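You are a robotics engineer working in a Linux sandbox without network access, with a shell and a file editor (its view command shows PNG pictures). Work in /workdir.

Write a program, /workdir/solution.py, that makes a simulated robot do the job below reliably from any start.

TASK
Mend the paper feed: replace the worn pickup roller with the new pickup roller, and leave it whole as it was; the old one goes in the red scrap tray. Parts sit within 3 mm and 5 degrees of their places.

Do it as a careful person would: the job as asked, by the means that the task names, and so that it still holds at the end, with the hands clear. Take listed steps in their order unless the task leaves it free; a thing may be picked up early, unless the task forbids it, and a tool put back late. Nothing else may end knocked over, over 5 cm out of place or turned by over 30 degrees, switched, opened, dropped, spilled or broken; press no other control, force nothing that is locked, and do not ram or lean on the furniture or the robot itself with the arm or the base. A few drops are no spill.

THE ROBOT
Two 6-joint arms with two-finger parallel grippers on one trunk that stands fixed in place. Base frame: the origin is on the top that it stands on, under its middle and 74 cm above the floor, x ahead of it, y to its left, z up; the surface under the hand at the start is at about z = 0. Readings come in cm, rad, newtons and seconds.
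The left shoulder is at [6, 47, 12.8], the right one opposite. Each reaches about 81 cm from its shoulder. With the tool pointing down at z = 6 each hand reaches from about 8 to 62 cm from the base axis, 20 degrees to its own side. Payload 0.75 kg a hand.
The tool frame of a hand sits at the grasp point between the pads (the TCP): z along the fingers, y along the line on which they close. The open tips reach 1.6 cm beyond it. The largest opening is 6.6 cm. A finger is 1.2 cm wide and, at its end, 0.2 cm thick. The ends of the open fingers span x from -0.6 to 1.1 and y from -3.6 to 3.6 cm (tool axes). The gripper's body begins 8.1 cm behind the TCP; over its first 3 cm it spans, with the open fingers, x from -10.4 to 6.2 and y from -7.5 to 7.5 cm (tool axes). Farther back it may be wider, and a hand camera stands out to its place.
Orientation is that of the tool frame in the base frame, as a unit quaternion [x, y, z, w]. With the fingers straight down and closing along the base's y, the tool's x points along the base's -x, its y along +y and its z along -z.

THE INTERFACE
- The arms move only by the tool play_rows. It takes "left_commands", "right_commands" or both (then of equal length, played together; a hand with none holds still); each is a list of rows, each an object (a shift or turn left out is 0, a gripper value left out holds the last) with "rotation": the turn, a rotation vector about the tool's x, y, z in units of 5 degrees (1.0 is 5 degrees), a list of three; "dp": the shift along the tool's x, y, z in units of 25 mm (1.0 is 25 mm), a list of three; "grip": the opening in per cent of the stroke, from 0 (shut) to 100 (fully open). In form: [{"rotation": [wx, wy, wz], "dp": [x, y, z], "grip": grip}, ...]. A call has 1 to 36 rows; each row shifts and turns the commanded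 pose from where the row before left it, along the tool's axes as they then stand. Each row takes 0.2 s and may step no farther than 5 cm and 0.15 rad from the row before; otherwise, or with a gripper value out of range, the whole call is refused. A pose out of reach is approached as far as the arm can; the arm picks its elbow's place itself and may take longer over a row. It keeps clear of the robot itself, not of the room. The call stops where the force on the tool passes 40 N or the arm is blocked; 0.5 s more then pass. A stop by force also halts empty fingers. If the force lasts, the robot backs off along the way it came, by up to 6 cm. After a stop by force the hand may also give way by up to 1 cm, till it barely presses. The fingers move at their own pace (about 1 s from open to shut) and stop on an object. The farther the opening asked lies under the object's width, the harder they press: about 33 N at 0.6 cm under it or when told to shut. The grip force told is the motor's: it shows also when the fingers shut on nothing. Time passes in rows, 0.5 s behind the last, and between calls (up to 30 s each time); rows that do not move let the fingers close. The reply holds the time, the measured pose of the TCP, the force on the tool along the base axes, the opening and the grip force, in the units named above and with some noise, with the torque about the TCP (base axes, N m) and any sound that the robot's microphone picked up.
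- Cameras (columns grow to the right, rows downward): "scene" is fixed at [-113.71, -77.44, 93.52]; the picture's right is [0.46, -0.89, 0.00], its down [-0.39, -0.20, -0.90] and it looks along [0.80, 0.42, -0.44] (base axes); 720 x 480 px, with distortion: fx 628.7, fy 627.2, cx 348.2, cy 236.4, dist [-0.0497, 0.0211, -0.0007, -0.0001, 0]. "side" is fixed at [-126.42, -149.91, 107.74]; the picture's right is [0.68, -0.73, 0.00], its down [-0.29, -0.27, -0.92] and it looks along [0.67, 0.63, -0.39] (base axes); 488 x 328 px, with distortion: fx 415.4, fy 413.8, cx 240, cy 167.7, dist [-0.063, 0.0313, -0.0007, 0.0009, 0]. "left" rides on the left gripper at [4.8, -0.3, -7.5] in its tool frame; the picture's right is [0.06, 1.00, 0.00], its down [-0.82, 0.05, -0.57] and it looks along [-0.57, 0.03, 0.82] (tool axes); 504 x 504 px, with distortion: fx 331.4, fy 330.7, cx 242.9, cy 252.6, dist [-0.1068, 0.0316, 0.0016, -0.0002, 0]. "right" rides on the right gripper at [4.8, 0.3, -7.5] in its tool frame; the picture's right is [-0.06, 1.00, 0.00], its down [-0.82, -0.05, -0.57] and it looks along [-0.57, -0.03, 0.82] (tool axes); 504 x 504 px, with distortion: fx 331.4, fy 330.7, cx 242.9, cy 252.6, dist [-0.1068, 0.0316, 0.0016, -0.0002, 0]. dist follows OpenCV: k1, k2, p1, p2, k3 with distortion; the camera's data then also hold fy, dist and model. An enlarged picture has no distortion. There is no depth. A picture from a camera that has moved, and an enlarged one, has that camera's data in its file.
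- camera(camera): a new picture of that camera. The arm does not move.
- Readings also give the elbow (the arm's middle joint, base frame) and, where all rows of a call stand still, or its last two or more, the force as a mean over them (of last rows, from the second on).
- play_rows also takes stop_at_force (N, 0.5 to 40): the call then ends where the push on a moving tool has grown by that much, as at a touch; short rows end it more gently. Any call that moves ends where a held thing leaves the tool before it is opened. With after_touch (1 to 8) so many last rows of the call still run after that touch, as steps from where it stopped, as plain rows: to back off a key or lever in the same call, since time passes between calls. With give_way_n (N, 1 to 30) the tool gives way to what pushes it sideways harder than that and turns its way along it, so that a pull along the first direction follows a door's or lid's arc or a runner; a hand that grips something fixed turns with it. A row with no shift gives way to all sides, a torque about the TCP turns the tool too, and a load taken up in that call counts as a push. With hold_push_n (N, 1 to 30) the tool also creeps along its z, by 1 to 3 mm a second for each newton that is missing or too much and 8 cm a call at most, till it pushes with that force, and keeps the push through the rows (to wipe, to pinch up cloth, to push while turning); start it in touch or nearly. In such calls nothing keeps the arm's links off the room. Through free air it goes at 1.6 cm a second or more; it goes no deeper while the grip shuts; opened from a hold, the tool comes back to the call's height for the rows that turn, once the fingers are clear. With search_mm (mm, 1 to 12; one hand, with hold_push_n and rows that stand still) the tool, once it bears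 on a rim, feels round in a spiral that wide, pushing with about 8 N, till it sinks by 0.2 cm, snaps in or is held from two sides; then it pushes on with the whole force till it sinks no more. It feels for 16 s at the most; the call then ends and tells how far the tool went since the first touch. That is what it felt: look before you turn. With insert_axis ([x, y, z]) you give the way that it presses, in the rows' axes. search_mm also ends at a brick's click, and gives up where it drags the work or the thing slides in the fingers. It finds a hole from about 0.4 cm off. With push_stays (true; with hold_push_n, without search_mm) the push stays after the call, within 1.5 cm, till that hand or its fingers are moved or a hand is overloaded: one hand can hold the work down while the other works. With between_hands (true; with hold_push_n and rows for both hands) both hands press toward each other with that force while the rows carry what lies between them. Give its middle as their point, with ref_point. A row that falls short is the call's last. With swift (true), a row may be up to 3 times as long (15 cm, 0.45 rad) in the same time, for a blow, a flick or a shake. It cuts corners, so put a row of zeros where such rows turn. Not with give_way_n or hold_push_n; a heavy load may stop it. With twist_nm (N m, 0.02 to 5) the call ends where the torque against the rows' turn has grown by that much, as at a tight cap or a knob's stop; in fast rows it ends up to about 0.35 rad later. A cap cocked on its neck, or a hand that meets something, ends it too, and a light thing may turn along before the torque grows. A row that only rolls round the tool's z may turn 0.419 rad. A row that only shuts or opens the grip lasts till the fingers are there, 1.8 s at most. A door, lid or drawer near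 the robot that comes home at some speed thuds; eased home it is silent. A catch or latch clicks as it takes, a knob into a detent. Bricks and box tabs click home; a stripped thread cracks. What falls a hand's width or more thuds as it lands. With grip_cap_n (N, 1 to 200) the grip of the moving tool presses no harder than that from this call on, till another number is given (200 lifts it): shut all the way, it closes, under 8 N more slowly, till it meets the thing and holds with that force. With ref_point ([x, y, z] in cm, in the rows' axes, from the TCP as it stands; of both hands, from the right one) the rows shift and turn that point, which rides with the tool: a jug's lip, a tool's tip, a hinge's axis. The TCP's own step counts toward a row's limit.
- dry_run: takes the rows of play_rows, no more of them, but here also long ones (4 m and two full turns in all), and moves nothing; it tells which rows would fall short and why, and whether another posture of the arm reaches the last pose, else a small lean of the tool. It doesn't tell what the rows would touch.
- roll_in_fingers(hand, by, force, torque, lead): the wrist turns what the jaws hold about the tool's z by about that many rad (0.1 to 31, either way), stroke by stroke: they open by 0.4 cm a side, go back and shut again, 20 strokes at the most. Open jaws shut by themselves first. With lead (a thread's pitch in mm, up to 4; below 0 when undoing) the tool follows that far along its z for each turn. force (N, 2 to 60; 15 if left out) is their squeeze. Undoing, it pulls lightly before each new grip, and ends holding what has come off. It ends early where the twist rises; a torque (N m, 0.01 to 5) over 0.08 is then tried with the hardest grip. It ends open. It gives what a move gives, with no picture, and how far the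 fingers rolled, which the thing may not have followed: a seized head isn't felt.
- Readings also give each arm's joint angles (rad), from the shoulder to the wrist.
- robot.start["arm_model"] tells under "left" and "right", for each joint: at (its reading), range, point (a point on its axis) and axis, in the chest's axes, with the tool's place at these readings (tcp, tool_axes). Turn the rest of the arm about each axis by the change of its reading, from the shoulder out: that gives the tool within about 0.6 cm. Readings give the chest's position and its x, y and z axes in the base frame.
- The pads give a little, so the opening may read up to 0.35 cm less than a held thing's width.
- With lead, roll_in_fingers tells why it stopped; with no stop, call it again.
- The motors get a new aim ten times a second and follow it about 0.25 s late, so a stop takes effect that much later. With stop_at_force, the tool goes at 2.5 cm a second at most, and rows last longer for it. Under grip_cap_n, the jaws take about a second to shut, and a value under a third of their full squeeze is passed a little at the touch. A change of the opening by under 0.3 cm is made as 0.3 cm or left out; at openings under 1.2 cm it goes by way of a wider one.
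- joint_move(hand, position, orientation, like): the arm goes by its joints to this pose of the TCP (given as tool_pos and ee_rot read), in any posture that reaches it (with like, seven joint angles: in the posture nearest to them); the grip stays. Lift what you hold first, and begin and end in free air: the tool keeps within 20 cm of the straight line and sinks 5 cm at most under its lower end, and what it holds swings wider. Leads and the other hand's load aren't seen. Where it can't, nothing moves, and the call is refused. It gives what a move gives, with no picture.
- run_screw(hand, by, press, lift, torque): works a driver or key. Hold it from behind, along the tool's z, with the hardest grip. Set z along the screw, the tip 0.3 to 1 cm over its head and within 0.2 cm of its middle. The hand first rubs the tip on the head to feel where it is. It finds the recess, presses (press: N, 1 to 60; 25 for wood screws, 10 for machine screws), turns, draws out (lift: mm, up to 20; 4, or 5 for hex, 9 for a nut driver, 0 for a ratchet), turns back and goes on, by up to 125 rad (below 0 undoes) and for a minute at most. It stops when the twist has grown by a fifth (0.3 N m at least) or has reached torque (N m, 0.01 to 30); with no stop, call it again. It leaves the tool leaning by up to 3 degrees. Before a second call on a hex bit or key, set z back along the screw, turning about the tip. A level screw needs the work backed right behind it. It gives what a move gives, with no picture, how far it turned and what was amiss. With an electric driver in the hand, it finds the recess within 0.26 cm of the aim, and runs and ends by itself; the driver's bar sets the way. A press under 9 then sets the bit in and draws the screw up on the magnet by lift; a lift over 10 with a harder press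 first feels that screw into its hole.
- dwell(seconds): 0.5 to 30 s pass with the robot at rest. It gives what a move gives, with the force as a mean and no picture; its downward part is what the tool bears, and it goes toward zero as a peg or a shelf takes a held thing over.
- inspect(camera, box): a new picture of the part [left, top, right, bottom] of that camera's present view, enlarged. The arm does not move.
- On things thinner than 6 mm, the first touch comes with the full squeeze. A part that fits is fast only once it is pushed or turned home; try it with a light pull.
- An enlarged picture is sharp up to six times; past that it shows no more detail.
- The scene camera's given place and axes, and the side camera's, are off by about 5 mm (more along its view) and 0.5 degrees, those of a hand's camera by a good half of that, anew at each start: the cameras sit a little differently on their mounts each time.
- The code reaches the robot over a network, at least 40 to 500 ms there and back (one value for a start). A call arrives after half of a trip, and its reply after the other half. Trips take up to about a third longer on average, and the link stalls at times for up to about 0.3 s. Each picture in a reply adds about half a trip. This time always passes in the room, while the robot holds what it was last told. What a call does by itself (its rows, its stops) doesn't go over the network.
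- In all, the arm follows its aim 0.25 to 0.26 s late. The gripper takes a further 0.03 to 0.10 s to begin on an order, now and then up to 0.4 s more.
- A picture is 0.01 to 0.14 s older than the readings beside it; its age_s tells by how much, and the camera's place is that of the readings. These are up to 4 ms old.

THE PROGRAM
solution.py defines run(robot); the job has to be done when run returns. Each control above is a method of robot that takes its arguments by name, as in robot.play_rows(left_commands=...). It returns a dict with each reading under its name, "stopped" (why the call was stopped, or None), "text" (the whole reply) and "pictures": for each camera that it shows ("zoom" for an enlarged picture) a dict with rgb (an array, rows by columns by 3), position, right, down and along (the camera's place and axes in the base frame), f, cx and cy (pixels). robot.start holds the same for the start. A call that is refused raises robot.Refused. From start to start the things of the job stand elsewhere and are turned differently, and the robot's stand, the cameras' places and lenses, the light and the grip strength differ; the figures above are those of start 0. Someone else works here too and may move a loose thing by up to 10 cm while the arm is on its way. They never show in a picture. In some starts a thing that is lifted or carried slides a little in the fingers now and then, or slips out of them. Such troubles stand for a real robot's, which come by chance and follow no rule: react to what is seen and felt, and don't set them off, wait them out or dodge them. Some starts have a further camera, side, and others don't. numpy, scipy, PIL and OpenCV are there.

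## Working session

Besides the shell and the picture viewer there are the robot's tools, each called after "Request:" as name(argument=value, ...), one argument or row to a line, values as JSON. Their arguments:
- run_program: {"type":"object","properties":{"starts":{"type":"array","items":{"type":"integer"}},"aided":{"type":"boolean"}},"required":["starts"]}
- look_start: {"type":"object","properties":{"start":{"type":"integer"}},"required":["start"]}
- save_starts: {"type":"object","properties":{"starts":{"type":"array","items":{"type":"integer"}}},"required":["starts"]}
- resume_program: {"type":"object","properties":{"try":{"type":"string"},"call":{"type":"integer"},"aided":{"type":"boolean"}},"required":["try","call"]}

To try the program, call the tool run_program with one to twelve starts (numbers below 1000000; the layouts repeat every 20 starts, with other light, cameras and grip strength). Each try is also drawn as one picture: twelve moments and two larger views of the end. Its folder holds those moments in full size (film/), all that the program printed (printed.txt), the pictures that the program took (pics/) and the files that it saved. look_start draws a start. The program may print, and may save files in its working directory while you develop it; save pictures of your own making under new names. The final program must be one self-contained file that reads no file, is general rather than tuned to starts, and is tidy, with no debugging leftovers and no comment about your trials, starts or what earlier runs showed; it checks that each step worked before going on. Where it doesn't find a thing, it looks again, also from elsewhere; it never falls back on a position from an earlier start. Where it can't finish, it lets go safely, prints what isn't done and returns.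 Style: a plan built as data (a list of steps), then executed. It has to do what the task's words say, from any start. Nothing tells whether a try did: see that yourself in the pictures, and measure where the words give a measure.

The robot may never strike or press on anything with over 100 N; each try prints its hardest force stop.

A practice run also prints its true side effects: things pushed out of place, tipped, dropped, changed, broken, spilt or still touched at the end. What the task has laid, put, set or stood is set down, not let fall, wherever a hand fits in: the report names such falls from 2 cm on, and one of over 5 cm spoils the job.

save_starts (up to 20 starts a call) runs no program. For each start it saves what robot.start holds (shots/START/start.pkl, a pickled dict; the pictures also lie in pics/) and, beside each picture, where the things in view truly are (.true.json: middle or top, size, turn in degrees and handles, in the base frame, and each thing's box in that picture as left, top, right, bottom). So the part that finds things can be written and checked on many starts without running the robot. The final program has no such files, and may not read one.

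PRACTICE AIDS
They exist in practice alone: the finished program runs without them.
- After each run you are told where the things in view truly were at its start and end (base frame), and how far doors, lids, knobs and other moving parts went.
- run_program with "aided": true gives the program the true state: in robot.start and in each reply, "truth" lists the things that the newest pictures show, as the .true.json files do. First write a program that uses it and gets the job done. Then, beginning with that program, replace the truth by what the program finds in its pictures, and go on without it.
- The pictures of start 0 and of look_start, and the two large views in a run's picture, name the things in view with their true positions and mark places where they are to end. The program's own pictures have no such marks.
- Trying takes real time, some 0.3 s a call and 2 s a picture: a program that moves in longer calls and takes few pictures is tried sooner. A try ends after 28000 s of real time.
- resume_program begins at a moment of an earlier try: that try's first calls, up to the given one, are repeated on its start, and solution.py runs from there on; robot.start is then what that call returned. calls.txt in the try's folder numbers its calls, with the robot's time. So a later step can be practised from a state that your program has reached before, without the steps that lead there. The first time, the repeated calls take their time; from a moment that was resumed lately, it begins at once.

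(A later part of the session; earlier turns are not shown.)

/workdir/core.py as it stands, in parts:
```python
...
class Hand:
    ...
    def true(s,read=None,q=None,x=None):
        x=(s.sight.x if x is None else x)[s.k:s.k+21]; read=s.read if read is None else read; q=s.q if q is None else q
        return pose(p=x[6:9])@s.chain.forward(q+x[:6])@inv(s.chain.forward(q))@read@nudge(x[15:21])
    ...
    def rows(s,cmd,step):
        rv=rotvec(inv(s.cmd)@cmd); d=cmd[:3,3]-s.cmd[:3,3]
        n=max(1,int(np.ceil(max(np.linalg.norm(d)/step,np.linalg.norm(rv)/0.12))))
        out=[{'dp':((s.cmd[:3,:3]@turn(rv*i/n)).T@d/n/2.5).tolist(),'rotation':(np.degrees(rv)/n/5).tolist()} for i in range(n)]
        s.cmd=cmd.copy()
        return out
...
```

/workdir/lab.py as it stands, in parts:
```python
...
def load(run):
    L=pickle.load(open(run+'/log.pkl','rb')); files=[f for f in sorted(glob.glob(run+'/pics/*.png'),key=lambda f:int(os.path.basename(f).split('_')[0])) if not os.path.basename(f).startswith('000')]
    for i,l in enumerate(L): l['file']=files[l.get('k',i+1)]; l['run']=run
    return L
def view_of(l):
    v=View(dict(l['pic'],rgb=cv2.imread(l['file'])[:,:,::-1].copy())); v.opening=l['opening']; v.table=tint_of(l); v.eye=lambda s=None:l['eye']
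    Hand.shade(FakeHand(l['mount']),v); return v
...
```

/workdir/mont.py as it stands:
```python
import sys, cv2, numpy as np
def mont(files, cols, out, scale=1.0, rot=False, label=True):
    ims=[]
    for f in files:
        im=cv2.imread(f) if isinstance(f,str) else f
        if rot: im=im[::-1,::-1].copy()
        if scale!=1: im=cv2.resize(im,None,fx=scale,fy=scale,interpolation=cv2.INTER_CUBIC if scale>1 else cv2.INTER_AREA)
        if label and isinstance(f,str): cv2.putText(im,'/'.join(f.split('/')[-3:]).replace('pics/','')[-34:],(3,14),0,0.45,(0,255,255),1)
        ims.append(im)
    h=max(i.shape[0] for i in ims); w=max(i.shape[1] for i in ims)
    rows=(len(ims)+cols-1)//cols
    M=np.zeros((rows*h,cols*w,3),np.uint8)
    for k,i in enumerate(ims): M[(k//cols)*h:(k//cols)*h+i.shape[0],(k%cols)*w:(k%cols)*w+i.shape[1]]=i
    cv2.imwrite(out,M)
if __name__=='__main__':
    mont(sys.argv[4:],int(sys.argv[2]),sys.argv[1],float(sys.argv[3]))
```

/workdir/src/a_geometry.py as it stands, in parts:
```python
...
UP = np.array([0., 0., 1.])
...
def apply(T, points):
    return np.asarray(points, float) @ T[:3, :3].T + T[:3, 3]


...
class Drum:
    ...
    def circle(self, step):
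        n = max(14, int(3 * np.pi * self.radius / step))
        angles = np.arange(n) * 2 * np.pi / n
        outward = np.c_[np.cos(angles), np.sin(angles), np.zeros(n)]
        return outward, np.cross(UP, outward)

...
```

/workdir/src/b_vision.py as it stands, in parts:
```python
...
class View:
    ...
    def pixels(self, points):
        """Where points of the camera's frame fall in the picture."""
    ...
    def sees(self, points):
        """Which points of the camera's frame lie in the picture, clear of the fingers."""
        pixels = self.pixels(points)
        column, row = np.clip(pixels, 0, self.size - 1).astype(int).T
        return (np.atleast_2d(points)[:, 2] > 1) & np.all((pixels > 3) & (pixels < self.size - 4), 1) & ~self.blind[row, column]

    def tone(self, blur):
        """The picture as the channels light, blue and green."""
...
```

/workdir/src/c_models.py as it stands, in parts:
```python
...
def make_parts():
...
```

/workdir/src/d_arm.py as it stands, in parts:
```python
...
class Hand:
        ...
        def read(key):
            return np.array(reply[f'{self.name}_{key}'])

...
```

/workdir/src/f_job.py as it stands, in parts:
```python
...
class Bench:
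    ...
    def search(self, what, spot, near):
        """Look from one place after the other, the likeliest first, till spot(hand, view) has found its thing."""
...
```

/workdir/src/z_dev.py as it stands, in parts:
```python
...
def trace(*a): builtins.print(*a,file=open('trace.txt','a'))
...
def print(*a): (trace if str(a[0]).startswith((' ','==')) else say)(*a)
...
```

```bash
cd /workdir && for r in 014_start20 014_start32; do sed -n '1,/take the clip off/p' runs/$r/trace.txt | cut -c1-170; grep -h 'tray \[\|not painted' runs/$r/trace.txt; done
```

```text
======= find the paper feed
 -- travel left
  #1 4.0 l n15 [25.17 34.96 25.98]  lag [ 0.17 -0.04 -0.02] F [ 3.3 -2.1  2.7] w 6.59   
 -- travel right
  #2 6.8 r n10 [ 13.09 -13.76  30.24]  lag [ 0.09  0.24 -0.76] F [ 0.6  1.6 -2.2] w 6.59   
     chi 1.1 True
  #3 fit feed share 0.78 moved [ 0.28  0.07 -0.78] [-0.32  1.46  7.98] 
  #3 fit feed share 0.43 moved [ 0.17  0.18 -0.08] [ 0.44 -0.03  5.3 ] 
  #3 fit feed share 0.78 moved [ 0.76 -0.01 -0.77] [-0.2   1.45 -0.6 ] 
     chi 1.1 True
======= find the leaflet, to keep clear of it
 -- calibrate right
 -- travel right
  #4 13.4 r n23 [ 0.04 -1.95 19.64]  lag [0.04 0.05 0.64] F [-0.2  0.7  3. ] w 6.59   
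  #5 fit feed share 0.91 moved [-0.01  0.14  0.42] [ 0.38  0.65 -0.24] 
  #5 fit feed share 0.91 moved [-0.51  0.1   0.42] [0.33 0.68 8.35] 
  #5 fit feed share 0.91 moved [0.48 0.11 0.42] [ 0.43  0.62 -8.83] 
     chi 9.1 True
 -- travel right
  #6 15.7 r n3 [ 0.13 -2.05 14.99]  lag [ 0.13 -0.05  0.48] F [1.  1.7 1.9] w 6.59   
  #7 fit feed share 0.93 moved [0.03 0.21 0.03] [-0.02 -0.02  0.06] 
  #7 fit feed share 0.93 moved [-0.47  0.18  0.03] [-0.01 -0.02  8.65] 
  #7 fit feed share 0.93 moved [0.54 0.17 0.03] [-0.02 -0.02 -8.53] 
     chi 1.1 True
 -- travel right
  - rise_to
  #8 18.0 r n3 [ 0.02 -2.18 15.74]  lag [-0.02 -0.18 -0.54] F [-1.2 -1.9 -2.8] w 6.59   
  #9 19.0 r n1 [ 0.05 -2.16 16.22]  lag [ 0.01 -0.16 -0.52] F [-1.1 -2.4 -3.9] w 6.59   
  #10 24.4 r n23 [-3.31 -4.   30.31]  lag [ 0.31  0.21 -0.7 ] F [5.  4.3 1.2] w 6.59   
  #11 fit feed share 0.98 moved [ 0.19 -0.   -0.02] [-0.06  0.31  0.06] 
  #11 fit feed share 0.98 moved [-0.28 -0.01 -0.01] [-0.08  0.3   8.65] 
  #11 fit feed share 0.98 moved [ 0.66 -0.07 -0.01] [-0.04  0.3  -8.52] 
     chi 1.1 True
     leaflet (array([48.46, -7.67]), np.float64(-9.0)) 210 true [[55.6, -19.0, 13.3], -98.0]
======= find the new roller
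 -- travel right
  #13 27.9 r n8 [-16.5   -4.16  30.74]  lag [ 0.07  0.23 -0.26] F [1.7 6.4 4. ] w 6.59   
  #14 fit new roller share 1.00 moved [-0.   -0.03  0.28] [ 0.05 -0.1   0.  ] world [13.49 -7.    1.98] tilt 0.1 true [13.5, -7.1, 1.7] tilt 0 yaw 142.0
  #15 fit new roller share 0.85 moved [0.02 0.02 0.13] [ 0.22 -0.19 -0.  ] world [13.5  -6.99  2.11] tilt 0.4 true [13.5, -7.1, 1.7] tilt 0 yaw 142.0
======= find the scrap tray
 -- travel right
  #16 31.3 r n8 [-3.66 -4.4  30.84]  lag [-0.1  -0.12 -0.17] F [-2.7 -6.8 -5.5] w 6.59   
     tray [29.19 12.96] 104.0 share 0.59 true [[28.7, 12.8, 1.2], -77.0]
 -- travel right
  #18 34.5 r n8 [-16.52  -3.94  30.57]  lag [ 0.05  0.46 -0.44] F [0.7 6.8 3.2] w 6.59   
     tray [28.79 14.16] 104.0 share 0.17 true [[28.7, 12.8, 1.2], -77.0]
 -- travel right
  #20 41.1 r n25 [  0.27 -20.34  30.83]  lag [-0.32 -0.11 -0.17] F [-3.8 -1.4 -3.8] w 6.59   
     tray [29.19 13.36] 104.0 share 0.93 true [[28.7, 12.8, 1.2], -77.0]
======= take the clip off
     tray [29.19 12.96] 104.0 share 0.59 true [[28.7, 12.8, 1.2], -77.0]
     tray [28.79 14.16] 104.0 share 0.17 true [[28.7, 12.8, 1.2], -77.0]
     tray [29.19 13.36] 104.0 share 0.93 true [[28.7, 12.8, 1.2], -77.0]
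     tray [28.63 13.29] 104.0 share 0.58 true [[28.7, 12.8, 1.2], -77.0]
     tray [28.63 13.69] 104.0 share 0.50 true [[28.7, 12.8, 1.2], -77.0]
======= find the paper feed
 -- travel left
  #1 2.4 l n8 [25.15 34.95 26.03]  lag [ 0.15 -0.05  0.03] F [ 3.9 -3.   2.8] w 6.6   
 -- travel right
  #2 7.1 r n19 [ 12.96 -14.28  30.78]  lag [-0.04 -0.28 -0.22] F [ 0.2 -5.1 -3.4] w 6.6   
     chi 0.5 True
  #3 fit feed share 0.82 moved [0.32 0.12 0.6 ] [ 0.87 -3.61  4.06] 
  #3 fit feed share 0.82 moved [-0.18  0.13  0.6 ] [ 1.13 -3.52 12.63] 
  #3 fit feed share 0.82 moved [0.8  0.03 0.6 ] [ 0.6  -3.66 -4.53] 
     chi 2.0 True
======= find the leaflet, to keep clear of it
 -- calibrate right
 -- travel right
  #4 13.8 r n23 [ 0.1  -1.9  18.83]  lag [ 0.1   0.1  -0.17] F [1.6 3.9 2.6] w 6.6   
  #5 fit feed share 0.94 moved [0.04 0.16 0.02] [-0.35 -0.32  0.4 ] 
  #5 fit feed share 0.94 moved [-0.45  0.13  0.02] [-0.33 -0.34  8.99] 
  #5 fit feed share 0.94 moved [0.54 0.12 0.02] [-0.38 -0.3  -8.18] 
     chi 4.6 True
 -- travel right
  #6 16.0 r n3 [ 0.14 -1.96 14.71]  lag [0.14 0.05 0.22] F [-0.7 -0.5  0.9] w 6.6   
  #7 fit feed share 0.94 moved [ 0.02  0.25 -0.06] [0.15 0.04 0.2 ] 
  #7 fit feed share 0.94 moved [-0.49  0.21 -0.06] [0.15 0.05 8.79] 
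  #7 fit feed share 0.94 moved [ 0.53  0.21 -0.06] [ 0.15  0.03 -8.39] 
     chi 9.8 True
 -- travel right
  - rise_to
  #8 18.3 r n3 [ 0.17 -2.23 15.51]  lag [ 0.11 -0.21 -0.73] F [-0.8 -0.7 -4.6] w 6.6   
  #9 19.3 r n1 [ 0.19 -2.17 15.85]  lag [ 0.13 -0.15 -0.76] F [-0.3 -0.1 -3.7] w 6.6   
  #10 24.8 r n23 [-4.85 -0.28 30.75]  lag [ 0.17 -0.17 -0.24] F [-0.4 -5.1 -3.5] w 6.6   
  #11 fit feed share 0.93 moved [ 0.23 -0.03  0.  ] [ 0.17  0.73 -0.17] 
  #11 fit feed share 0.93 moved [-0.24 -0.03 -0.  ] [0.09 0.75 8.41] 
  #11 fit feed share 0.93 moved [ 0.69 -0.1   0.  ] [ 0.22  0.71 -8.76] 
     chi 6.8 True
     leaflet (array([31.58,  3.88]), np.float64(7.0)) 199 true [[43.8, -9.6, 13.3], -85.0]
======= find the new roller
  #12 fit new roller share 1.00 moved [0.05 0.01 0.04] [ 0.05 -0.1   0.  ] world [26.75 -8.3   1.74] tilt 0.1 true [27.0, -8.6, 1.7] tilt 0 yaw -77.0
  #13 fit new roller share 0.97 moved [-0.01  0.03  0.08] [ 0.2  -0.22  0.  ] world [26.74 -8.28  1.82] tilt 0.4 true [27.0, -8.6, 1.7] tilt 0 yaw -77.0
======= find the scrap tray
     tray [17.12  3.43] 116.0 share 0.92 true [[17.6, 3.3, 1.2], -68.0]
======= take the clip off
     tray [17.12  3.43] 116.0 share 0.92 true [[17.6, 3.3, 1.2], -68.0]
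     tray [17.15  3.06] 116.0 share 0.59 true [[17.6, 3.3, 1.2], -68.0]
     tray [17.15  3.06] 120.0 share 0.46 true [[17.6, 3.3, 1.2], -68.0]
```

View /workdir/runs/014_start32/film.png

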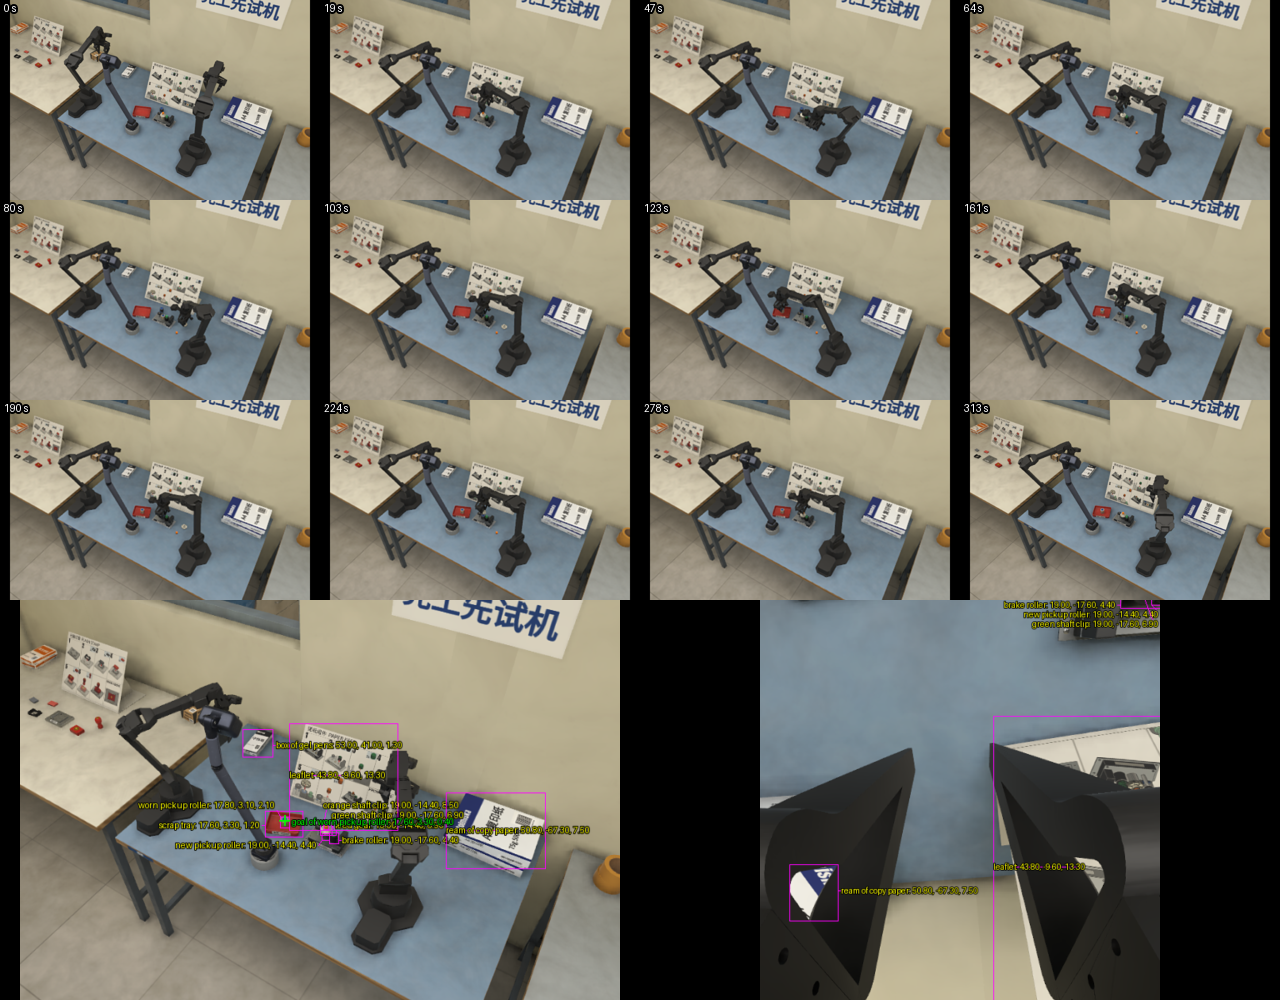

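Request:
run_program(
  starts=[101,202,303,404,505,606,707,808,909,1010,1111,1213],
  aided=true,
)

```text
start 101: the program ran to its end; ended at 298 s after 295 calls; force stops 0; side effects: none; picture: runs/015_start101/film.png
truly, at the start (base frame, cm): brake roller middle [34.0, 2.4, 4.4], turned -90.0 degrees; new pickup roller middle [25.2, -2.1, 1.7], turned 131.0 degrees; feed gear middle [34.0, 5.6, 6.9], turned -90.0 degrees; green shaft clip middle [34.0, 2.4, 6.9], turned -90.0 degrees; orange shaft clip middle [34.0, 5.6, 8.5], turned -90.0 degrees; worn pickup roller middle [34.0, 5.6, 4.4], turned -90.0 degrees; red scrap tray top [30.3, 27.2, 0.4], turned -63.0 degrees; scrap tray middle [30.3, 27.2, 1.2], turned -63.0 degrees; leaflet middle [58.4, 13.3, 13.3], turned -78.0 degrees
truly, at the end (base frame, cm): brake roller middle [34.0, 2.4, 4.4], turned -90.0 degrees; new pickup roller middle [34.0, 5.6, 4.4], turned 131.0 degrees; feed gear middle [34.0, 5.6, 6.9], turned -65.0 degrees; green shaft clip middle [34.0, 2.4, 6.9], turned -90.0 degrees; orange shaft clip middle [34.0, 5.6, 8.5], turned -79.0 degrees; worn pickup roller middle [30.3, 27.2, 2.1], turned -84.0 degrees; red scrap tray top [30.4, 27.2, 0.4], turned -63.0 degrees; scrap tray middle [30.4, 27.2, 1.2], turned -63.0 degrees; leaflet middle [58.4, 13.3, 13.3], turned -78.0 degrees
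#295 The paper feed is mended.
#295 cpu 15.665884233

start 202: the program ran to its end; ended at 320 s after 326 calls; force stops 0; side effects: none; picture: runs/015_start202/film.png
truly, at the start (base frame, cm): brake roller middle [29.0, -12.6, 4.4], turned -90.0 degrees; new pickup roller middle [31.7, -24.4, 1.7], turned -90.0 degrees; feed gear middle [29.0, -9.4, 6.9], turned -90.0 degrees; green shaft clip middle [29.0, -12.6, 6.9], turned -90.0 degrees; orange shaft clip middle [29.0, -9.4, 8.5], turned -90.0 degrees; worn pickup roller middle [29.0, -9.4, 4.4], turned -90.0 degrees; red scrap tray top [26.8, 7.7, 0.4], turned -64.0 degrees; scrap tray middle [26.8, 7.7, 1.2], turned -64.0 degrees; leaflet middle [57.2, -12.7, 13.3], turned -76.0 degrees; ream of copy paper middle [60.8, -62.3, 7.5], turned 2.0 degrees; ream of copy paper middle [61.0, -62.0, 2.5], turned -2.0 degrees
truly, at the end (base frame, cm): brake roller middle [29.0, -12.6, 4.4], turned -90.0 degrees; new pickup roller middle [29.0, -9.4, 4.4], turned -90.0 degrees; feed gear middle [29.0, -9.4, 6.9], turned -92.0 degrees; green shaft clip middle [29.0, -12.6, 6.9], turned -90.0 degrees; orange shaft clip middle [29.0, -9.4, 8.5], turned -93.0 degrees; worn pickup roller middle [26.7, 8.0, 2.1], turned -123.0 degrees; red scrap tray top [26.8, 7.8, 0.4], turned -64.0 degrees; scrap tray middle [26.8, 7.8, 1.2], turned -64.0 degrees; leaflet middle [57.2, -12.7, 13.3], turned -76.0 degrees
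#326 The paper feed is mended.
#326 cpu 18.05200359

start 303: the program ran to its end; ended at 368 s after 366 calls; force stops 0; side effects: none; picture: runs/015_start303/film.png
truly, at the start (base frame, cm): brake roller middle [24.0, -7.6, 4.4], turned -90.0 degrees; new pickup roller middle [24.2, 7.2, 1.7], turned 108.0 degrees; feed gear middle [24.0, -4.4, 6.9], turned -90.0 degrees; green shaft clip middle [24.0, -7.6, 6.9], turned -90.0 degrees; orange shaft clip middle [24.0, -4.4, 8.5], turned -90.0 degrees; worn pickup roller middle [24.0, -4.4, 4.4], turned -90.0 degrees; red scrap tray top [12.9, 17.5, 0.4], turned -123.0 degrees; leaflet middle [43.3, 1.7, 13.3], turned -89.0 degrees; scrap tray middle [12.9, 17.5, 1.2], turned -123.0 degrees
truly, at the end (base frame, cm): brake roller middle [24.0, -7.6, 4.4], turned -90.0 degrees; new pickup roller middle [24.0, -4.4, 4.4], turned 107.0 degrees; feed gear middle [24.0, -4.4, 6.9], turned -91.0 degrees; green shaft clip middle [24.0, -7.6, 6.9], turned -90.0 degrees; orange shaft clip middle [24.0, -4.4, 8.5], turned -90.0 degrees; worn pickup roller middle [13.3, 17.9, 2.1], turned -99.0 degrees; red scrap tray top [12.9, 17.6, 0.4], turned -122.0 degrees; scrap tray middle [12.9, 17.6, 1.2], turned -122.0 degrees; leaflet middle [43.3, 1.7, 13.3], turned -89.0 degrees; ream of copy paper middle [55.8, -57.3, 7.5], turned 2.0 degrees
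#366 The paper feed is mended.
#366 cpu 20.771840674

start 404: the program ran to its end; ended at 447 s after 330 calls; force stops 0; side effects: none; picture: runs/015_start404/film.png
truly, at the start (base frame, cm): brake roller middle [34.0, -7.6, 4.4], turned -90.0 degrees; new pickup roller middle [38.9, -20.3, 1.7], turned -172.0 degrees; feed gear middle [34.0, -4.4, 6.9], turned -90.0 degrees; green shaft clip middle [34.0, -7.6, 6.9], turned -90.0 degrees; orange shaft clip middle [34.0, -4.4, 8.5], turned -90.0 degrees; worn pickup roller middle [34.0, -4.4, 4.4], turned -90.0 degrees; red scrap tray top [29.7, 14.9, 0.4], turned -63.0 degrees; scrap tray middle [29.7, 14.9, 1.2], turned -63.0 degrees; leaflet middle [60.7, 6.5, 13.3], turned -77.0 degrees
truly, at the end (base frame, cm): brake roller middle [34.0, -7.6, 4.4], turned -90.0 degrees; new pickup roller middle [34.0, -4.4, 4.4], turned -172.0 degrees; feed gear middle [34.0, -4.4, 6.9], turned -90.0 degrees; green shaft clip middle [34.0, -7.6, 6.9], turned -90.0 degrees; orange shaft clip middle [34.0, -4.4, 8.5], turned -90.0 degrees; worn pickup roller middle [29.5, 15.5, 2.1], turned -94.0 degrees; red scrap tray top [29.6, 15.0, 0.4], turned -63.0 degrees; scrap tray middle [29.6, 15.0, 1.2], turned -63.0 degrees
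#330 The paper feed is mended.
#330 cpu 19.082248864

start 505: the program ran to its end; ended at 372 s after 330 calls; force stops 0; side effects: none; picture: runs/015_start505/film.png
truly, at the start (base frame, cm): brake roller middle [29.0, -12.6, 4.4], turned -90.0 degrees; new pickup roller middle [29.4, -24.3, 1.7], turned 106.0 degrees; feed gear middle [29.0, -9.4, 6.9], turned -90.0 degrees; green shaft clip middle [29.0, -12.6, 6.9], turned -90.0 degrees; orange shaft clip middle [29.0, -9.4, 8.5], turned -90.0 degrees; worn pickup roller middle [29.0, -9.4, 4.4], turned -90.0 degrees; red scrap tray top [27.9, 7.9, 0.4], turned -78.0 degrees; scrap tray middle [27.9, 7.9, 1.2], turned -78.0 degrees; leaflet middle [55.6, -12.9, 13.3], turned -76.0 degrees; ream of copy paper middle [60.8, -62.3, 7.5], turned 2.0 degrees; ream of copy paper middle [61.0, -62.0, 2.5], turned -2.0 degrees
truly, at the end (base frame, cm): brake roller middle [29.0, -12.6, 4.4], turned -90.0 degrees; new pickup roller middle [29.0, -9.4, 4.4], turned 106.0 degrees; feed gear middle [29.0, -9.4, 6.9], turned -90.0 degrees; green shaft clip middle [29.0, -12.6, 6.9], turned -90.0 degrees; orange shaft clip middle [29.0, -9.4, 8.5], turned -90.0 degrees; worn pickup roller middle [28.0, 8.4, 2.1], turned -120.0 degrees; red scrap tray top [27.9, 8.1, 0.4], turned -78.0 degrees; scrap tray middle [27.9, 8.1, 1.2], turned -78.0 degrees; leaflet middle [55.6, -12.9, 13.3], turned -76.0 degrees
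#330 The paper feed is mended.
#330 cpu 17.383516792

start 606: the program ran to its end; ended at 413 s after 337 calls; force stops 0; side effects: none; picture: runs/015_start606/film.png
truly, at the start (base frame, cm): brake roller middle [29.0, -7.6, 4.4], turned -90.0 degrees; new pickup roller middle [17.7, -9.2, 1.7], turned 48.0 degrees; feed gear middle [29.0, -4.4, 6.9], turned -90.0 degrees; green shaft clip middle [29.0, -7.6, 6.9], turned -90.0 degrees; orange shaft clip middle [29.0, -4.4, 8.5], turned -90.0 degrees; worn pickup roller middle [29.0, -4.4, 4.4], turned -90.0 degrees; red scrap tray top [26.6, 19.8, 0.4], turned -98.0 degrees; scrap tray middle [26.6, 19.8, 1.2], turned -98.0 degrees; leaflet middle [53.8, -10.1, 13.3], turned -101.0 degrees
truly, at the end (base frame, cm): brake roller middle [29.0, -7.6, 4.4], turned -90.0 degrees; new pickup roller middle [29.0, -4.4, 4.4], turned 63.0 degrees; feed gear middle [29.0, -4.4, 6.9], turned -90.0 degrees; green shaft clip middle [29.0, -7.6, 6.9], turned -90.0 degrees; orange shaft clip middle [29.0, -4.4, 8.5], turned -90.0 degrees; worn pickup roller middle [26.8, 20.9, 2.1], turned 90.0 degrees; red scrap tray top [26.5, 20.0, 0.4], turned -98.0 degrees; scrap tray middle [26.5, 20.0, 1.2], turned -98.0 degrees; leaflet middle [53.8, -10.1, 13.3], turned -101.0 degrees
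#165 the new roller has been moved; following it
#337 The paper feed is mended.
#337 cpu 19.33390943

start 707: the program ran to its end; ended at 351 s after 325 calls; force stops 0; side effects: none; picture: runs/015_start707/film.png
truly, at the start (base frame, cm): brake roller middle [29.0, -7.6, 4.4], turned -90.0 degrees; new pickup roller middle [27.3, -27.5, 1.7], turned -159.0 degrees; feed gear middle [29.0, -4.4, 6.9], turned -90.0 degrees; green shaft clip middle [29.0, -7.6, 6.9], turned -90.0 degrees; orange shaft clip middle [29.0, -4.4, 8.5], turned -90.0 degrees; worn pickup roller middle [29.0, -4.4, 4.4], turned -90.0 degrees; red scrap tray top [33.7, 14.2, 0.4], turned -70.0 degrees; scrap tray middle [33.7, 14.2, 1.2], turned -70.0 degrees; leaflet middle [56.9, -15.7, 13.3], turned -91.0 degrees
truly, at the end (base frame, cm): brake roller middle [29.0, -7.6, 4.4], turned -90.0 degrees; new pickup roller middle [29.0, -4.4, 4.4], turned -171.0 degrees; feed gear middle [29.0, -4.4, 6.9], turned -91.0 degrees; green shaft clip middle [29.0, -7.6, 6.9], turned -90.0 degrees; orange shaft clip middle [29.0, -4.4, 8.5], turned -91.0 degrees; worn pickup roller middle [33.8, 14.6, 2.1], turned -98.0 degrees; red scrap tray top [33.7, 14.2, 0.4], turned -70.0 degrees; scrap tray middle [33.7, 14.2, 1.2], turned -70.0 degrees; leaflet middle [56.9, -15.7, 13.3], turned -91.0 degrees
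#325 The paper feed is mended.
#325 cpu 18.269199271999998

start 808: the program ran to its end; ended at 357 s after 325 calls; force stops 0; side effects: none; picture: runs/015_start808/film.png
truly, at the start (base frame, cm): brake roller middle [34.0, -12.6, 4.4], turned -90.0 degrees; new pickup roller middle [30.6, -25.7, 1.7], turned -30.0 degrees; feed gear middle [34.0, -9.4, 6.9], turned -90.0 degrees; green shaft clip middle [34.0, -12.6, 6.9], turned -90.0 degrees; orange shaft clip middle [34.0, -9.4, 8.5], turned -90.0 degrees; worn pickup roller middle [34.0, -9.4, 4.4], turned -90.0 degrees; red scrap tray top [34.5, 18.1, 0.4], turned -90.0 degrees; scrap tray middle [34.5, 18.1, 1.2], turned -90.0 degrees; leaflet middle [62.7, -0.4, 13.3], turned -95.0 degrees
truly, at the end (base frame, cm): brake roller middle [34.0, -12.6, 4.4], turned -90.0 degrees; new pickup roller middle [34.0, -9.4, 4.4], turned -30.0 degrees; feed gear middle [34.0, -9.4, 6.9], turned -100.0 degrees; green shaft clip middle [34.0, -12.6, 6.9], turned -90.0 degrees; orange shaft clip middle [34.0, -9.4, 8.5], turned -93.0 degrees; worn pickup roller middle [34.4, 19.2, 2.1], turned -92.0 degrees; red scrap tray top [34.5, 18.1, 0.4], turned -90.0 degrees; scrap tray middle [34.5, 18.1, 1.2], turned -90.0 degrees
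#325 The paper feed is mended.
#325 cpu 18.632722623

start 909: the program ran to its end; ended at 317 s after 320 calls; force stops 0; side effects: none; picture: runs/015_start909/film.png
truly, at the start (base frame, cm): brake roller middle [29.0, -17.6, 4.4], turned -90.0 degrees; new pickup roller middle [35.7, -28.7, 1.7], turned -13.0 degrees; feed gear middle [29.0, -14.4, 6.9], turned -90.0 degrees; green shaft clip middle [29.0, -17.5, 6.9], turned -90.0 degrees; orange shaft clip middle [29.0, -14.4, 8.5], turned -90.0 degrees; worn pickup roller middle [29.0, -14.4, 4.4], turned -90.0 degrees; red scrap tray top [27.6, 13.6, 0.4], turned -124.0 degrees; scrap tray middle [27.6, 13.6, 1.2], turned -124.0 degrees; leaflet middle [60.8, -12.9, 13.3], turned -88.0 degrees; ream of copy paper middle [60.8, -67.3, 7.5], turned 2.0 degrees
truly, at the end (base frame, cm): brake roller middle [29.0, -17.6, 4.4], turned -90.0 degrees; new pickup roller middle [29.0, -14.4, 4.4], turned -13.0 degrees; feed gear middle [29.0, -14.4, 6.9], turned -91.0 degrees; green shaft clip middle [29.0, -17.5, 6.9], turned -90.0 degrees; orange shaft clip middle [29.0, -14.4, 8.5], turned -90.0 degrees; worn pickup roller middle [27.6, 13.6, 2.1], turned -92.0 degrees; red scrap tray top [27.5, 13.7, 0.4], turned -124.0 degrees; scrap tray middle [27.5, 13.7, 1.2], turned -124.0 degrees; leaflet middle [60.8, -12.9, 13.3], turned -88.0 degrees
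#320 The paper feed is mended.
#320 cpu 17.088367640999998

start 1010: the program ran to its end; ended at 299 s after 308 calls; force stops 0; side effects: none; picture: runs/015_start1010/film.png
truly, at the start (base frame, cm): brake roller middle [24.0, -2.6, 4.4], turned -90.0 degrees; new pickup roller middle [30.9, -2.2, 1.7], turned 136.0 degrees; feed gear middle [24.0, 0.6, 6.9], turned -90.0 degrees; green shaft clip middle [24.0, -2.6, 6.9], turned -90.0 degrees; orange shaft clip middle [24.0, 0.6, 8.5], turned -90.0 degrees; worn pickup roller middle [24.0, 0.6, 4.4], turned -90.0 degrees; red scrap tray top [13.4, 21.8, 0.4], turned -105.0 degrees; leaflet middle [46.9, 9.5, 13.3], turned -97.0 degrees; scrap tray middle [13.4, 21.8, 1.2], turned -105.0 degrees
truly, at the end (base frame, cm): brake roller middle [24.0, -2.6, 4.4], turned -90.0 degrees; new pickup roller middle [24.0, 0.6, 4.4], turned 136.0 degrees; feed gear middle [24.0, 0.6, 6.9], turned -91.0 degrees; green shaft clip middle [24.0, -2.6, 6.9], turned -90.0 degrees; orange shaft clip middle [24.0, 0.6, 8.5], turned -90.0 degrees; worn pickup roller middle [13.7, 22.2, 2.1], turned -88.0 degrees; red scrap tray top [13.4, 21.8, 0.4], turned -105.0 degrees; scrap tray middle [13.4, 21.8, 1.2], turned -105.0 degrees; leaflet middle [46.9, 9.5, 13.3], turned -97.0 degrees; ream of copy paper middle [55.8, -52.3, 7.5], turned 2.0 degrees; ream of copy paper middle [56.0, -52.0, 2.5], turned -2.0 degrees
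#308 The paper feed is mended.
#308 cpu 16.956083193

start 1111: the program ran to its end; ended at 265 s after 270 calls; force stops 0; side effects: none; picture: runs/015_start1111/film.png
truly, at the start (base frame, cm): brake roller middle [19.0, -17.6, 4.4], turned -90.0 degrees; new pickup roller middle [12.2, -31.8, 1.7], turned -113.0 degrees; feed gear middle [19.0, -14.4, 6.9], turned -90.0 degrees; green shaft clip middle [19.0, -17.5, 6.9], turned -90.0 degrees; orange shaft clip middle [19.0, -14.4, 8.5], turned -90.0 degrees; worn pickup roller middle [19.0, -14.4, 4.4], turned -90.0 degrees; red scrap tray top [18.8, 5.8, 0.4], turned -77.0 degrees; box of gel pens middle [53.0, 41.0, 1.3], turned -82.0 degrees; box of label rolls middle [55.0, 80.0, 3.1], turned -97.0 degrees
truly, at the end (base frame, cm): brake roller middle [19.0, -17.6, 4.4], turned -90.0 degrees; new pickup roller middle [19.0, -14.4, 4.4], turned -127.0 degrees; feed gear middle [19.0, -14.4, 6.9], turned -91.0 degrees; green shaft clip middle [19.0, -17.5, 6.9], turned -90.0 degrees; orange shaft clip middle [19.0, -14.4, 8.5], turned -91.0 degrees; worn pickup roller middle [18.8, 5.6, 2.1], turned -98.0 degrees; red scrap tray top [18.8, 5.9, 0.4], turned -77.0 degrees; box of gel pens middle [53.0, 41.0, 1.3], turned -82.0 degrees; scrap tray middle [18.8, 5.9, 1.2], turned -77.0 degrees; leaflet middle [47.8, -6.5, 13.3], turned -80.0 degrees; ream of copy paper middle [50.8, -67.3, 7.5], turned 2.0 degrees
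#270 The paper feed is mended.
#270 cpu 13.856914142

start 1213: the program ran to its end; ended at 214 s after 123 calls; force stops 0; side effects: pf worn was dropped, not set down; picture: runs/015_start1213/film.png
truly, at the start (base frame, cm): brake roller middle [19.0, -17.6, 4.4], turned -90.0 degrees; new pickup roller middle [28.6, -22.9, 1.7], turned 37.0 degrees; feed gear middle [19.0, -14.4, 6.9], turned -90.0 degrees; green shaft clip middle [19.0, -17.6, 6.9], turned -90.0 degrees; orange shaft clip middle [19.0, -14.4, 8.5], turned -90.0 degrees; worn pickup roller middle [19.0, -14.4, 4.4], turned -90.0 degrees; red scrap tray top [13.8, 7.6, 0.4], turned -66.0 degrees; box of gel pens middle [53.0, 41.0, 1.3], turned -82.0 degrees; leaflet middle [44.1, -16.1, 13.3], turned -89.0 degrees; ream of copy paper middle [50.8, -67.3, 7.5], turned 2.0 degrees; ream of copy paper middle [51.0, -67.0, 2.5], turned -2.0 degrees; box of label rolls middle [55.0, 80.0, 3.1], turned -97.0 degrees
truly, at the end (base frame, cm): brake roller middle [19.0, -17.6, 4.4], turned -90.0 degrees; new pickup roller middle [28.6, -22.9, 1.7], turned 37.0 degrees; feed gear middle [19.4, -29.9, 0.8], turned -91.0 degrees; green shaft clip middle [19.0, -17.6, 6.9], turned -90.0 degrees; orange shaft clip middle [11.5, -27.8, 0.7], turned -90.0 degrees; worn pickup roller middle [25.1, -71.5, 1.7], turned 179.0 degrees; red scrap tray top [13.8, 7.6, 0.4], turned -66.0 degrees; leaflet middle [44.1, -16.1, 13.3], turned -89.0 degrees; box of gel pens middle [53.0, 41.0, 1.3], turned -82.0 degrees; scrap tray middle [13.8, 7.6, 1.2], turned -66.0 degrees
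#88 the worn roller does not sit well in the fingers; looking again
#123 Giving up: the worn roller is nowhere to be seen. Not done: put the worn roller in the scrap tray; fit the new roller; put the gear back; put the clip back; press the clip home; take the hands away.
#123 cpu 11.801406745
```

```bash
cd /workdir && sed -n '/put the worn roller/,$p' runs/015_start1213/trace.txt | cut -c1-210 | head -60; grep -n 'heard\|left the\|stopped' runs/015_start1213/texts.txt | sed 's/left_tool_pos.*chest axes//' | cut -c1-300; ls runs/015_start1213/pics/*.png | tail -24 | tr '\n' ' '
```

```text
======= put the worn roller in the scrap tray
 -- take_off_shaft right
  #70 102.8 r n1 [  0.08 -15.58   5.56]  lag [-0.   -0.37 -0.42] F [-1.  -1.8 -3.1] w 4.41   
 -- travel right
  #71 105.5 r n9 [ 0.17  0.19 12.54]  lag [ 0.17 -0.09 -0.47] F [-0.8 -5.1 -0.7] w 4.41   
  #72 fit feed share 0.95 moved [0.01 0.   0.02] [-0.02 -0.12 -0.02] 
     chi 0.3 True
  - descend
  #73 107.5 r n3 [ 0.28  0.41 10.79]  lag [0.37 0.06 0.13] F [0.6 0.3 2.3] w 4.41   
  #74 108.8 r n2 [0.02 0.19 9.08]  lag [ 0.29 -0.09  0.06] F [-0.1  0.9  3.2] w 4.41   
  #75 110.0 r n1 [-0.03  0.18  8.07]  lag [ 0.25 -0.16 -0.  ] F [-0.7 -0.2  3. ] w 4.41   
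  #76 111.0 r n1 [-0.01  0.24  7.34]  lag [ 0.25 -0.17 -0.03] F [ 0.2 -0.9  1.8] w 4.41   
  #77 112.1 r n1 [0.05 0.33 6.69]  lag [ 0.31 -0.1   0.02] F [0.9 1.6 3.2] w 4.41   
  #78 113.2 r n1 [0.04 0.29 6.01]  lag [ 0.32 -0.12  0.04] F [0.2 0.7 1.4] w 4.41   
  #79 114.2 r n1 [0.05 0.34 5.43]  lag [ 0.36 -0.06 -0.03] F [0.1 0.1 2.8] w 4.41   
  #80 115.7 r n1 [0.02 0.32 5.38]  lag [ 0.33 -0.08 -0.08] F [0.3 0.7 6.8] w 2.9   
  - rise_to
  #81 118.9 r n12 [-0.2  -0.09 12.04] part [-0.21 -0.49  9.37] lag [ 0.1  -0.45 -1.25] F [ 0.   0.1 -4.7] w 2.9   
  #82 120.0 r n1 [-0.17 -0.06 12.76] part [-0.19 -0.46 10.09] lag [ 0.13 -0.41 -1.18] F [-0.4  0.8 -3.4] w 2.9   
  #83 fit worn roller share 0.85 moved [-0.04  0.    0.1 ] [-0.34  0.04  0.  ] world [ 18.79 -14.8   11.89] tilt 2.0 true [18.8, -14.8, 11.8] tilt 2 yaw -90.0
     grasp [0.32 0.04 2.58] [-0.23 -0.19]
 -- put_in_tray right
 -- travel right
  #84 124.2 r n12 [-4.63 20.88 12.89] part [-4.63 20.53 10.32] lag [ 0.22 -0.34 -0.7 ] F [ -1.7 -12.7  -1.4] w 2.9   
     tray [13.81  7.48] 116.0 share 0.52 true [[13.8, 7.6, 1.2], -66.0]
 -- travel right
  #86 127.1 r n4 [-4.87 21.95  7.35] part [-4.87 21.61  4.77] lag [ 0.24 -0.26 -0.24] F [0.1 1.  2.8] w 2.9   
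     tray [13.81  7.48] 116.0 share 0.47 true [[13.8, 7.6, 1.2], -66.0]
 -- set_down right
  #88 fit worn roller share 0.93 moved [ 0.01 -0.06 -0.15] [-0.28  0.03 -0.  ] world [14.08  7.17  6.32] tilt 1.2 true [14.0, 7.2, 6.2] tilt 1 yaw -90.0
     not painted as worn roller
SAY the worn roller does not sit well in the fingers; looking again
  - rise_to
  #89 131.9 r n11 [-4.95 22.01 14.05] part [-4.95 21.65 11.48] lag [ 0.17 -0.15 -0.64] F [ -0.7 -10.2  -2.8] w 2.9   
  #90 fit worn roller share 0.95 moved [ 0.01 -0.03 -0.05] [-0.16  0.03 -0.  ] world [13.99  7.25 13.13] tilt 1.5 true [14.0, 7.2, 13.1] tilt 1 yaw -90.0
     not painted as worn roller
 -- travel right
  #91 138.5 r n24 [  6.59 -20.51  25.82]  lag [ 0.21  0.02 -0.18] F [3.9 2.2 2.5] w 2.9   
 -- calibrate left
 -- travel left
  #92 143.8 l n21 [-1.62 11.   18.41]  lag [ 0.23  0.19 -0.59] F [-2.2 11.7 -3.7] w 6.6   
     chi 0.7 True
  #93 fit feed share 0.98 moved [ 0.55 -0.61 -0.11] [ 0.59 -3.01 -0.39] 
  #93 fit feed share 0.98 moved [ 0.16 -0.55 -0.11] [ 0.81 -2.95  8.2 ] 
  #93 fit feed share 0.98 moved [ 0.93 -0.72 -0.11] [ 0.36 -3.06 -8.97] 
     chi 2.4 True
 -- travel left
  #94 146.4 l n3 [-1.58 10.07 13.35]  lag [ 0.15  0.26 -1.14] F [ 0.5 -8.4  1.5] w 6.6   
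  #95 fit feed share 0.98 moved [ 0.19 -0.46 -0.01] [-0.02 -0.15 -0.07] 
  #95 fit feed share 0.98 moved [-0.21 -0.47 -0.01] [-0.01 -0.14  8.52] 
  #95 fit feed share 0.98 moved [ 0.59 -0.52 -0.01] [-0.03 -0.15 -8.66] 
     chi 0.4 True
 -- travel left
  - rise_to
  #96 148.7 l n2 [-1.57 10.1  14.08]  lag [ 0.13  0.29 -1.15] F [-1.   8.9 -3.5] w 6.6   
  #97 152.8 l n16 [-5.03 38.75 30.87]  lag [ 0.09 -0.03 -0.11] F [ 1.5 -4.4  2.1] w 6.6   
 -- travel left
  #99 158.7 l n23 [-6.13 28.74 30.59]  lag [-0.08 -0.03 -0.4 ] F [-0.4  4.2 -4.4] w 6.6   
 -- travel left
  #101 165.1 l n25 [10.6  44.91 30.95]  lag [-0.23  0.04 -0.03] F [-2.   2.4 -3.4] w 6.6   
24:#24 time: 45.5 | : [[1.0, 0.0, 0.0], [0.0, 1.0, 0.0], [0.0, 0.0, 1.0]] | heard: pop
108:#108 time: 178.8 | : [[1.0, 0.0, 0.0], [0.0, 1.0, 0.0], [0.0, 0.0, 1.0]] | heard: thud
runs/015_start1213/pics/067_zoom.png runs/015_start1213/pics/070_zoom.png runs/015_start1213/pics/083_right.png runs/015_start1213/pics/084_zoom.png runs/015_start1213/pics/087_right.png runs/015_start1213/pics/101_zoom.png runs/015_start1213/pics/103_right.png runs/015_start1213/pics/106_right.png runs/015_start1213/pics/107_zoom.png runs/015_start1213/pics/109_zoom.png runs/015_start1213/pics/113_left.png runs/015_start1213/pics/116_left.png runs/015_start1213/pics/119_left.png runs/015_start1213/pics/122_left.png runs/015_start1213/pics/124_left.png runs/015_start1213/pics/127_left.png runs/015_start1213/pics/129_left.png runs/015_start1213/pics/134_right.png runs/015_start1213/pics/136_right.png runs/015_start1213/pics/138_right.png runs/015_start1213/pics/141_right.png runs/015_start1213/pics/143_right.png runs/015_start1213/pics/145_right.png runs/015_start1213/pics/149_left.png 
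```

```bash
cd /workdir && cat > t16.py <<'E'
from lab import *
parts=make_parts(); rows={}
for run in sorted(glob.glob('runs/01[2-9]_*')):
    for l in load(run):
        if 'zoom' not in l['file'] or not l['fits']: continue
        who,T,share=l['fits'][-1]
        if who not in parts or share<.55: continue
        v=view_of(l); t=v.tone(1.)-v.table; p=parts[who]; val=[]
        for c,r,h in p.paint:
            P=apply(T,r*Drum(r,(0,0)).circle(0.2)[0]+h*UP); u=v.pixels(P[v.sees(P)]).astype(int); val+=list(np.median(t[u[:,1],u[:,0]],0))
        rows.setdefault((who,l['where'][who] if l['where'][who] in('hand','shaft','tray') else 'table'),[]).append(val)
for k in sorted(rows):
    r=np.array(rows[k])
    if r.shape[1]>3: r=np.c_[r,r[:,3]/r[:,0]]
    print(k,len(r),*np.percentile(r,[0,50,100],axis=0).T.round(2))
E
python3 t16.py; python3 mont.py v/m1.png 4 0.6 runs/015_start1213/pics/{101_zoom,106_right,107_zoom,109_zoom}.png
```

```text
('clip', 'hand') 102 [0.4  0.57 0.86] [-1.73 -1.44 -1.25] [-0.25 -0.2  -0.13]
('clip', 'shaft') 50 [0.85 0.98 1.13] [-1.78 -1.71 -1.67] [-0.21 -0.17 -0.13]
('clip', 'table') 64 [0.69 1.02 1.43] [-1.79 -1.66 -1.13] [-0.22 -0.16  0.04]
('gear', 'hand') 102 [0.68 1.01 1.43] [-0.47 -0.45 -0.43] [0.01 0.03 0.04]
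('gear', 'shaft') 25 [0.96 1.22 1.43] [-0.46 -0.44 -0.43] [0.02 0.03 0.04]
('gear', 'table') 64 [0.98 1.3  1.79] [-0.46 -0.44 -0.4 ] [0.01 0.03 0.04]
('new roller', 'hand') 54 [0.49 0.58 0.89] [0.34 0.44 0.61] [-0.21 -0.17 -0.14] [0.34 0.42 0.63] [-0.28 -0.26 -0.23] [-0.04 -0.02 -0.01] [0.61 0.72 0.79]
('new roller', 'shaft') 25 [0.66 0.78 0.98] [0.41 0.45 0.49] [-0.19 -0.18 -0.16] [0.5  0.62 0.73] [-0.26 -0.25 -0.23] [-0.03 -0.02 -0.02] [0.71 0.79 0.86]
('new roller', 'table') 59 [0.57 0.88 1.31] [0.42 0.53 0.64] [-0.21 -0.18 -0.15] [0.42 0.66 0.97] [-0.27 -0.25 -0.23] [-0.03 -0.02 -0.01] [0.7  0.74 0.77]
('worn roller', 'hand') 81 [0.38 0.6  0.95] [0.35 0.46 0.62] [-0.23 -0.17 -0.14] [0.51 0.8  1.18] [-0.54 -0.51 -0.48] [0.01 0.04 0.06] [1.13 1.32 1.48]
('worn roller', 'table') 37 [0.76 0.9  1.22] [0.52 0.56 0.69] [-0.22 -0.19 -0.15] [1.07 1.24 1.62] [-0.53 -0.51 -0.49] [0.02 0.04 0.06] [1.33 1.37 1.45]
('worn roller', 'tray') 25 [0.77 0.89 1.27] [0.5  0.55 0.6 ] [-0.21 -0.19 -0.16] [1.05 1.24 1.72] [-0.53 -0.51 -0.48] [0.03 0.04 0.07] [1.33 1.36 1.41]
```

View /workdir/v/m1.png

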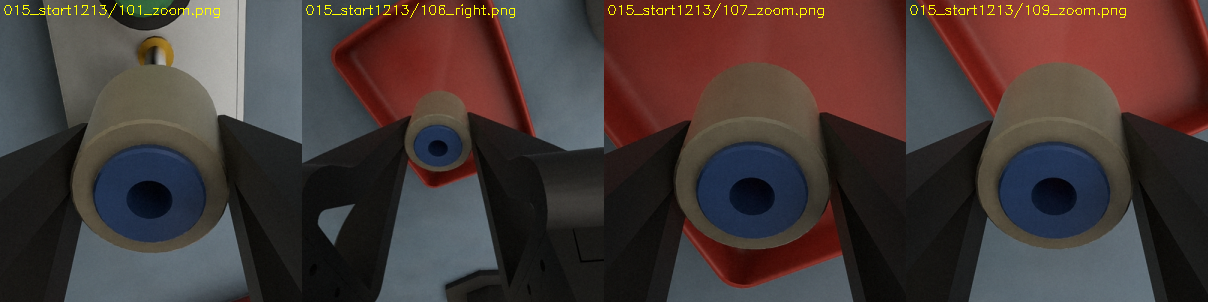

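```bash
cd /workdir && cat > slides.py <<'E'
import glob,re,numpy as np,sys
for r in sorted(glob.glob(sys.argv[1])):
    out=[];L=open(r+'/trace.txt').read().split('\n')
    for i,l in enumerate(L):
        if l.startswith('     grasp'):
            m=re.search(r'fit (\w+).*share (\S+) moved \[(.*?)\] \[(.*?)\].*?tilt (\S+)( true.*tilt (\S+))?',L[i-1])
            if not m: continue
            d=np.array(m.group(3).split(),float)
            if np.abs(d).max()>0.2 or m.group(7) and abs(float(m.group(7))-float(m.group(5)))>1.5: out.append(f'{L[i-1].split()[0]} {m.group(1)} {m.group(2)} {d} tilt {m.group(5)}/{m.group(7)}')
    print(r[5:],'S%d'%sum('search_mm' in l for l in L),*out,sep=' | ')
E
python3 slides.py 'runs/01[345]_*'
```

```text
013_start10 | S0
013_start11 | S0
013_start12 | S0
013_start13 | S0
013_start14 | S1
013_start15 | S1
013_start16 | S2
013_start17 | S0
013_start18 | S0
013_start19 | S0
014_start20 | S0
014_start32 | S0
015_start101 | S1
015_start1010 | S1
015_start1111 | S0
015_start1213 | S0
015_start202 | S0
015_start303 | S0
015_start404 | S0 | #32 clip 1.00 [-0.04 -0.1  -0.21] tilt 0.6/1
015_start505 | S0
015_start606 | S0
015_start707 | S0
015_start808 | S0
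015_start909 | S0
```

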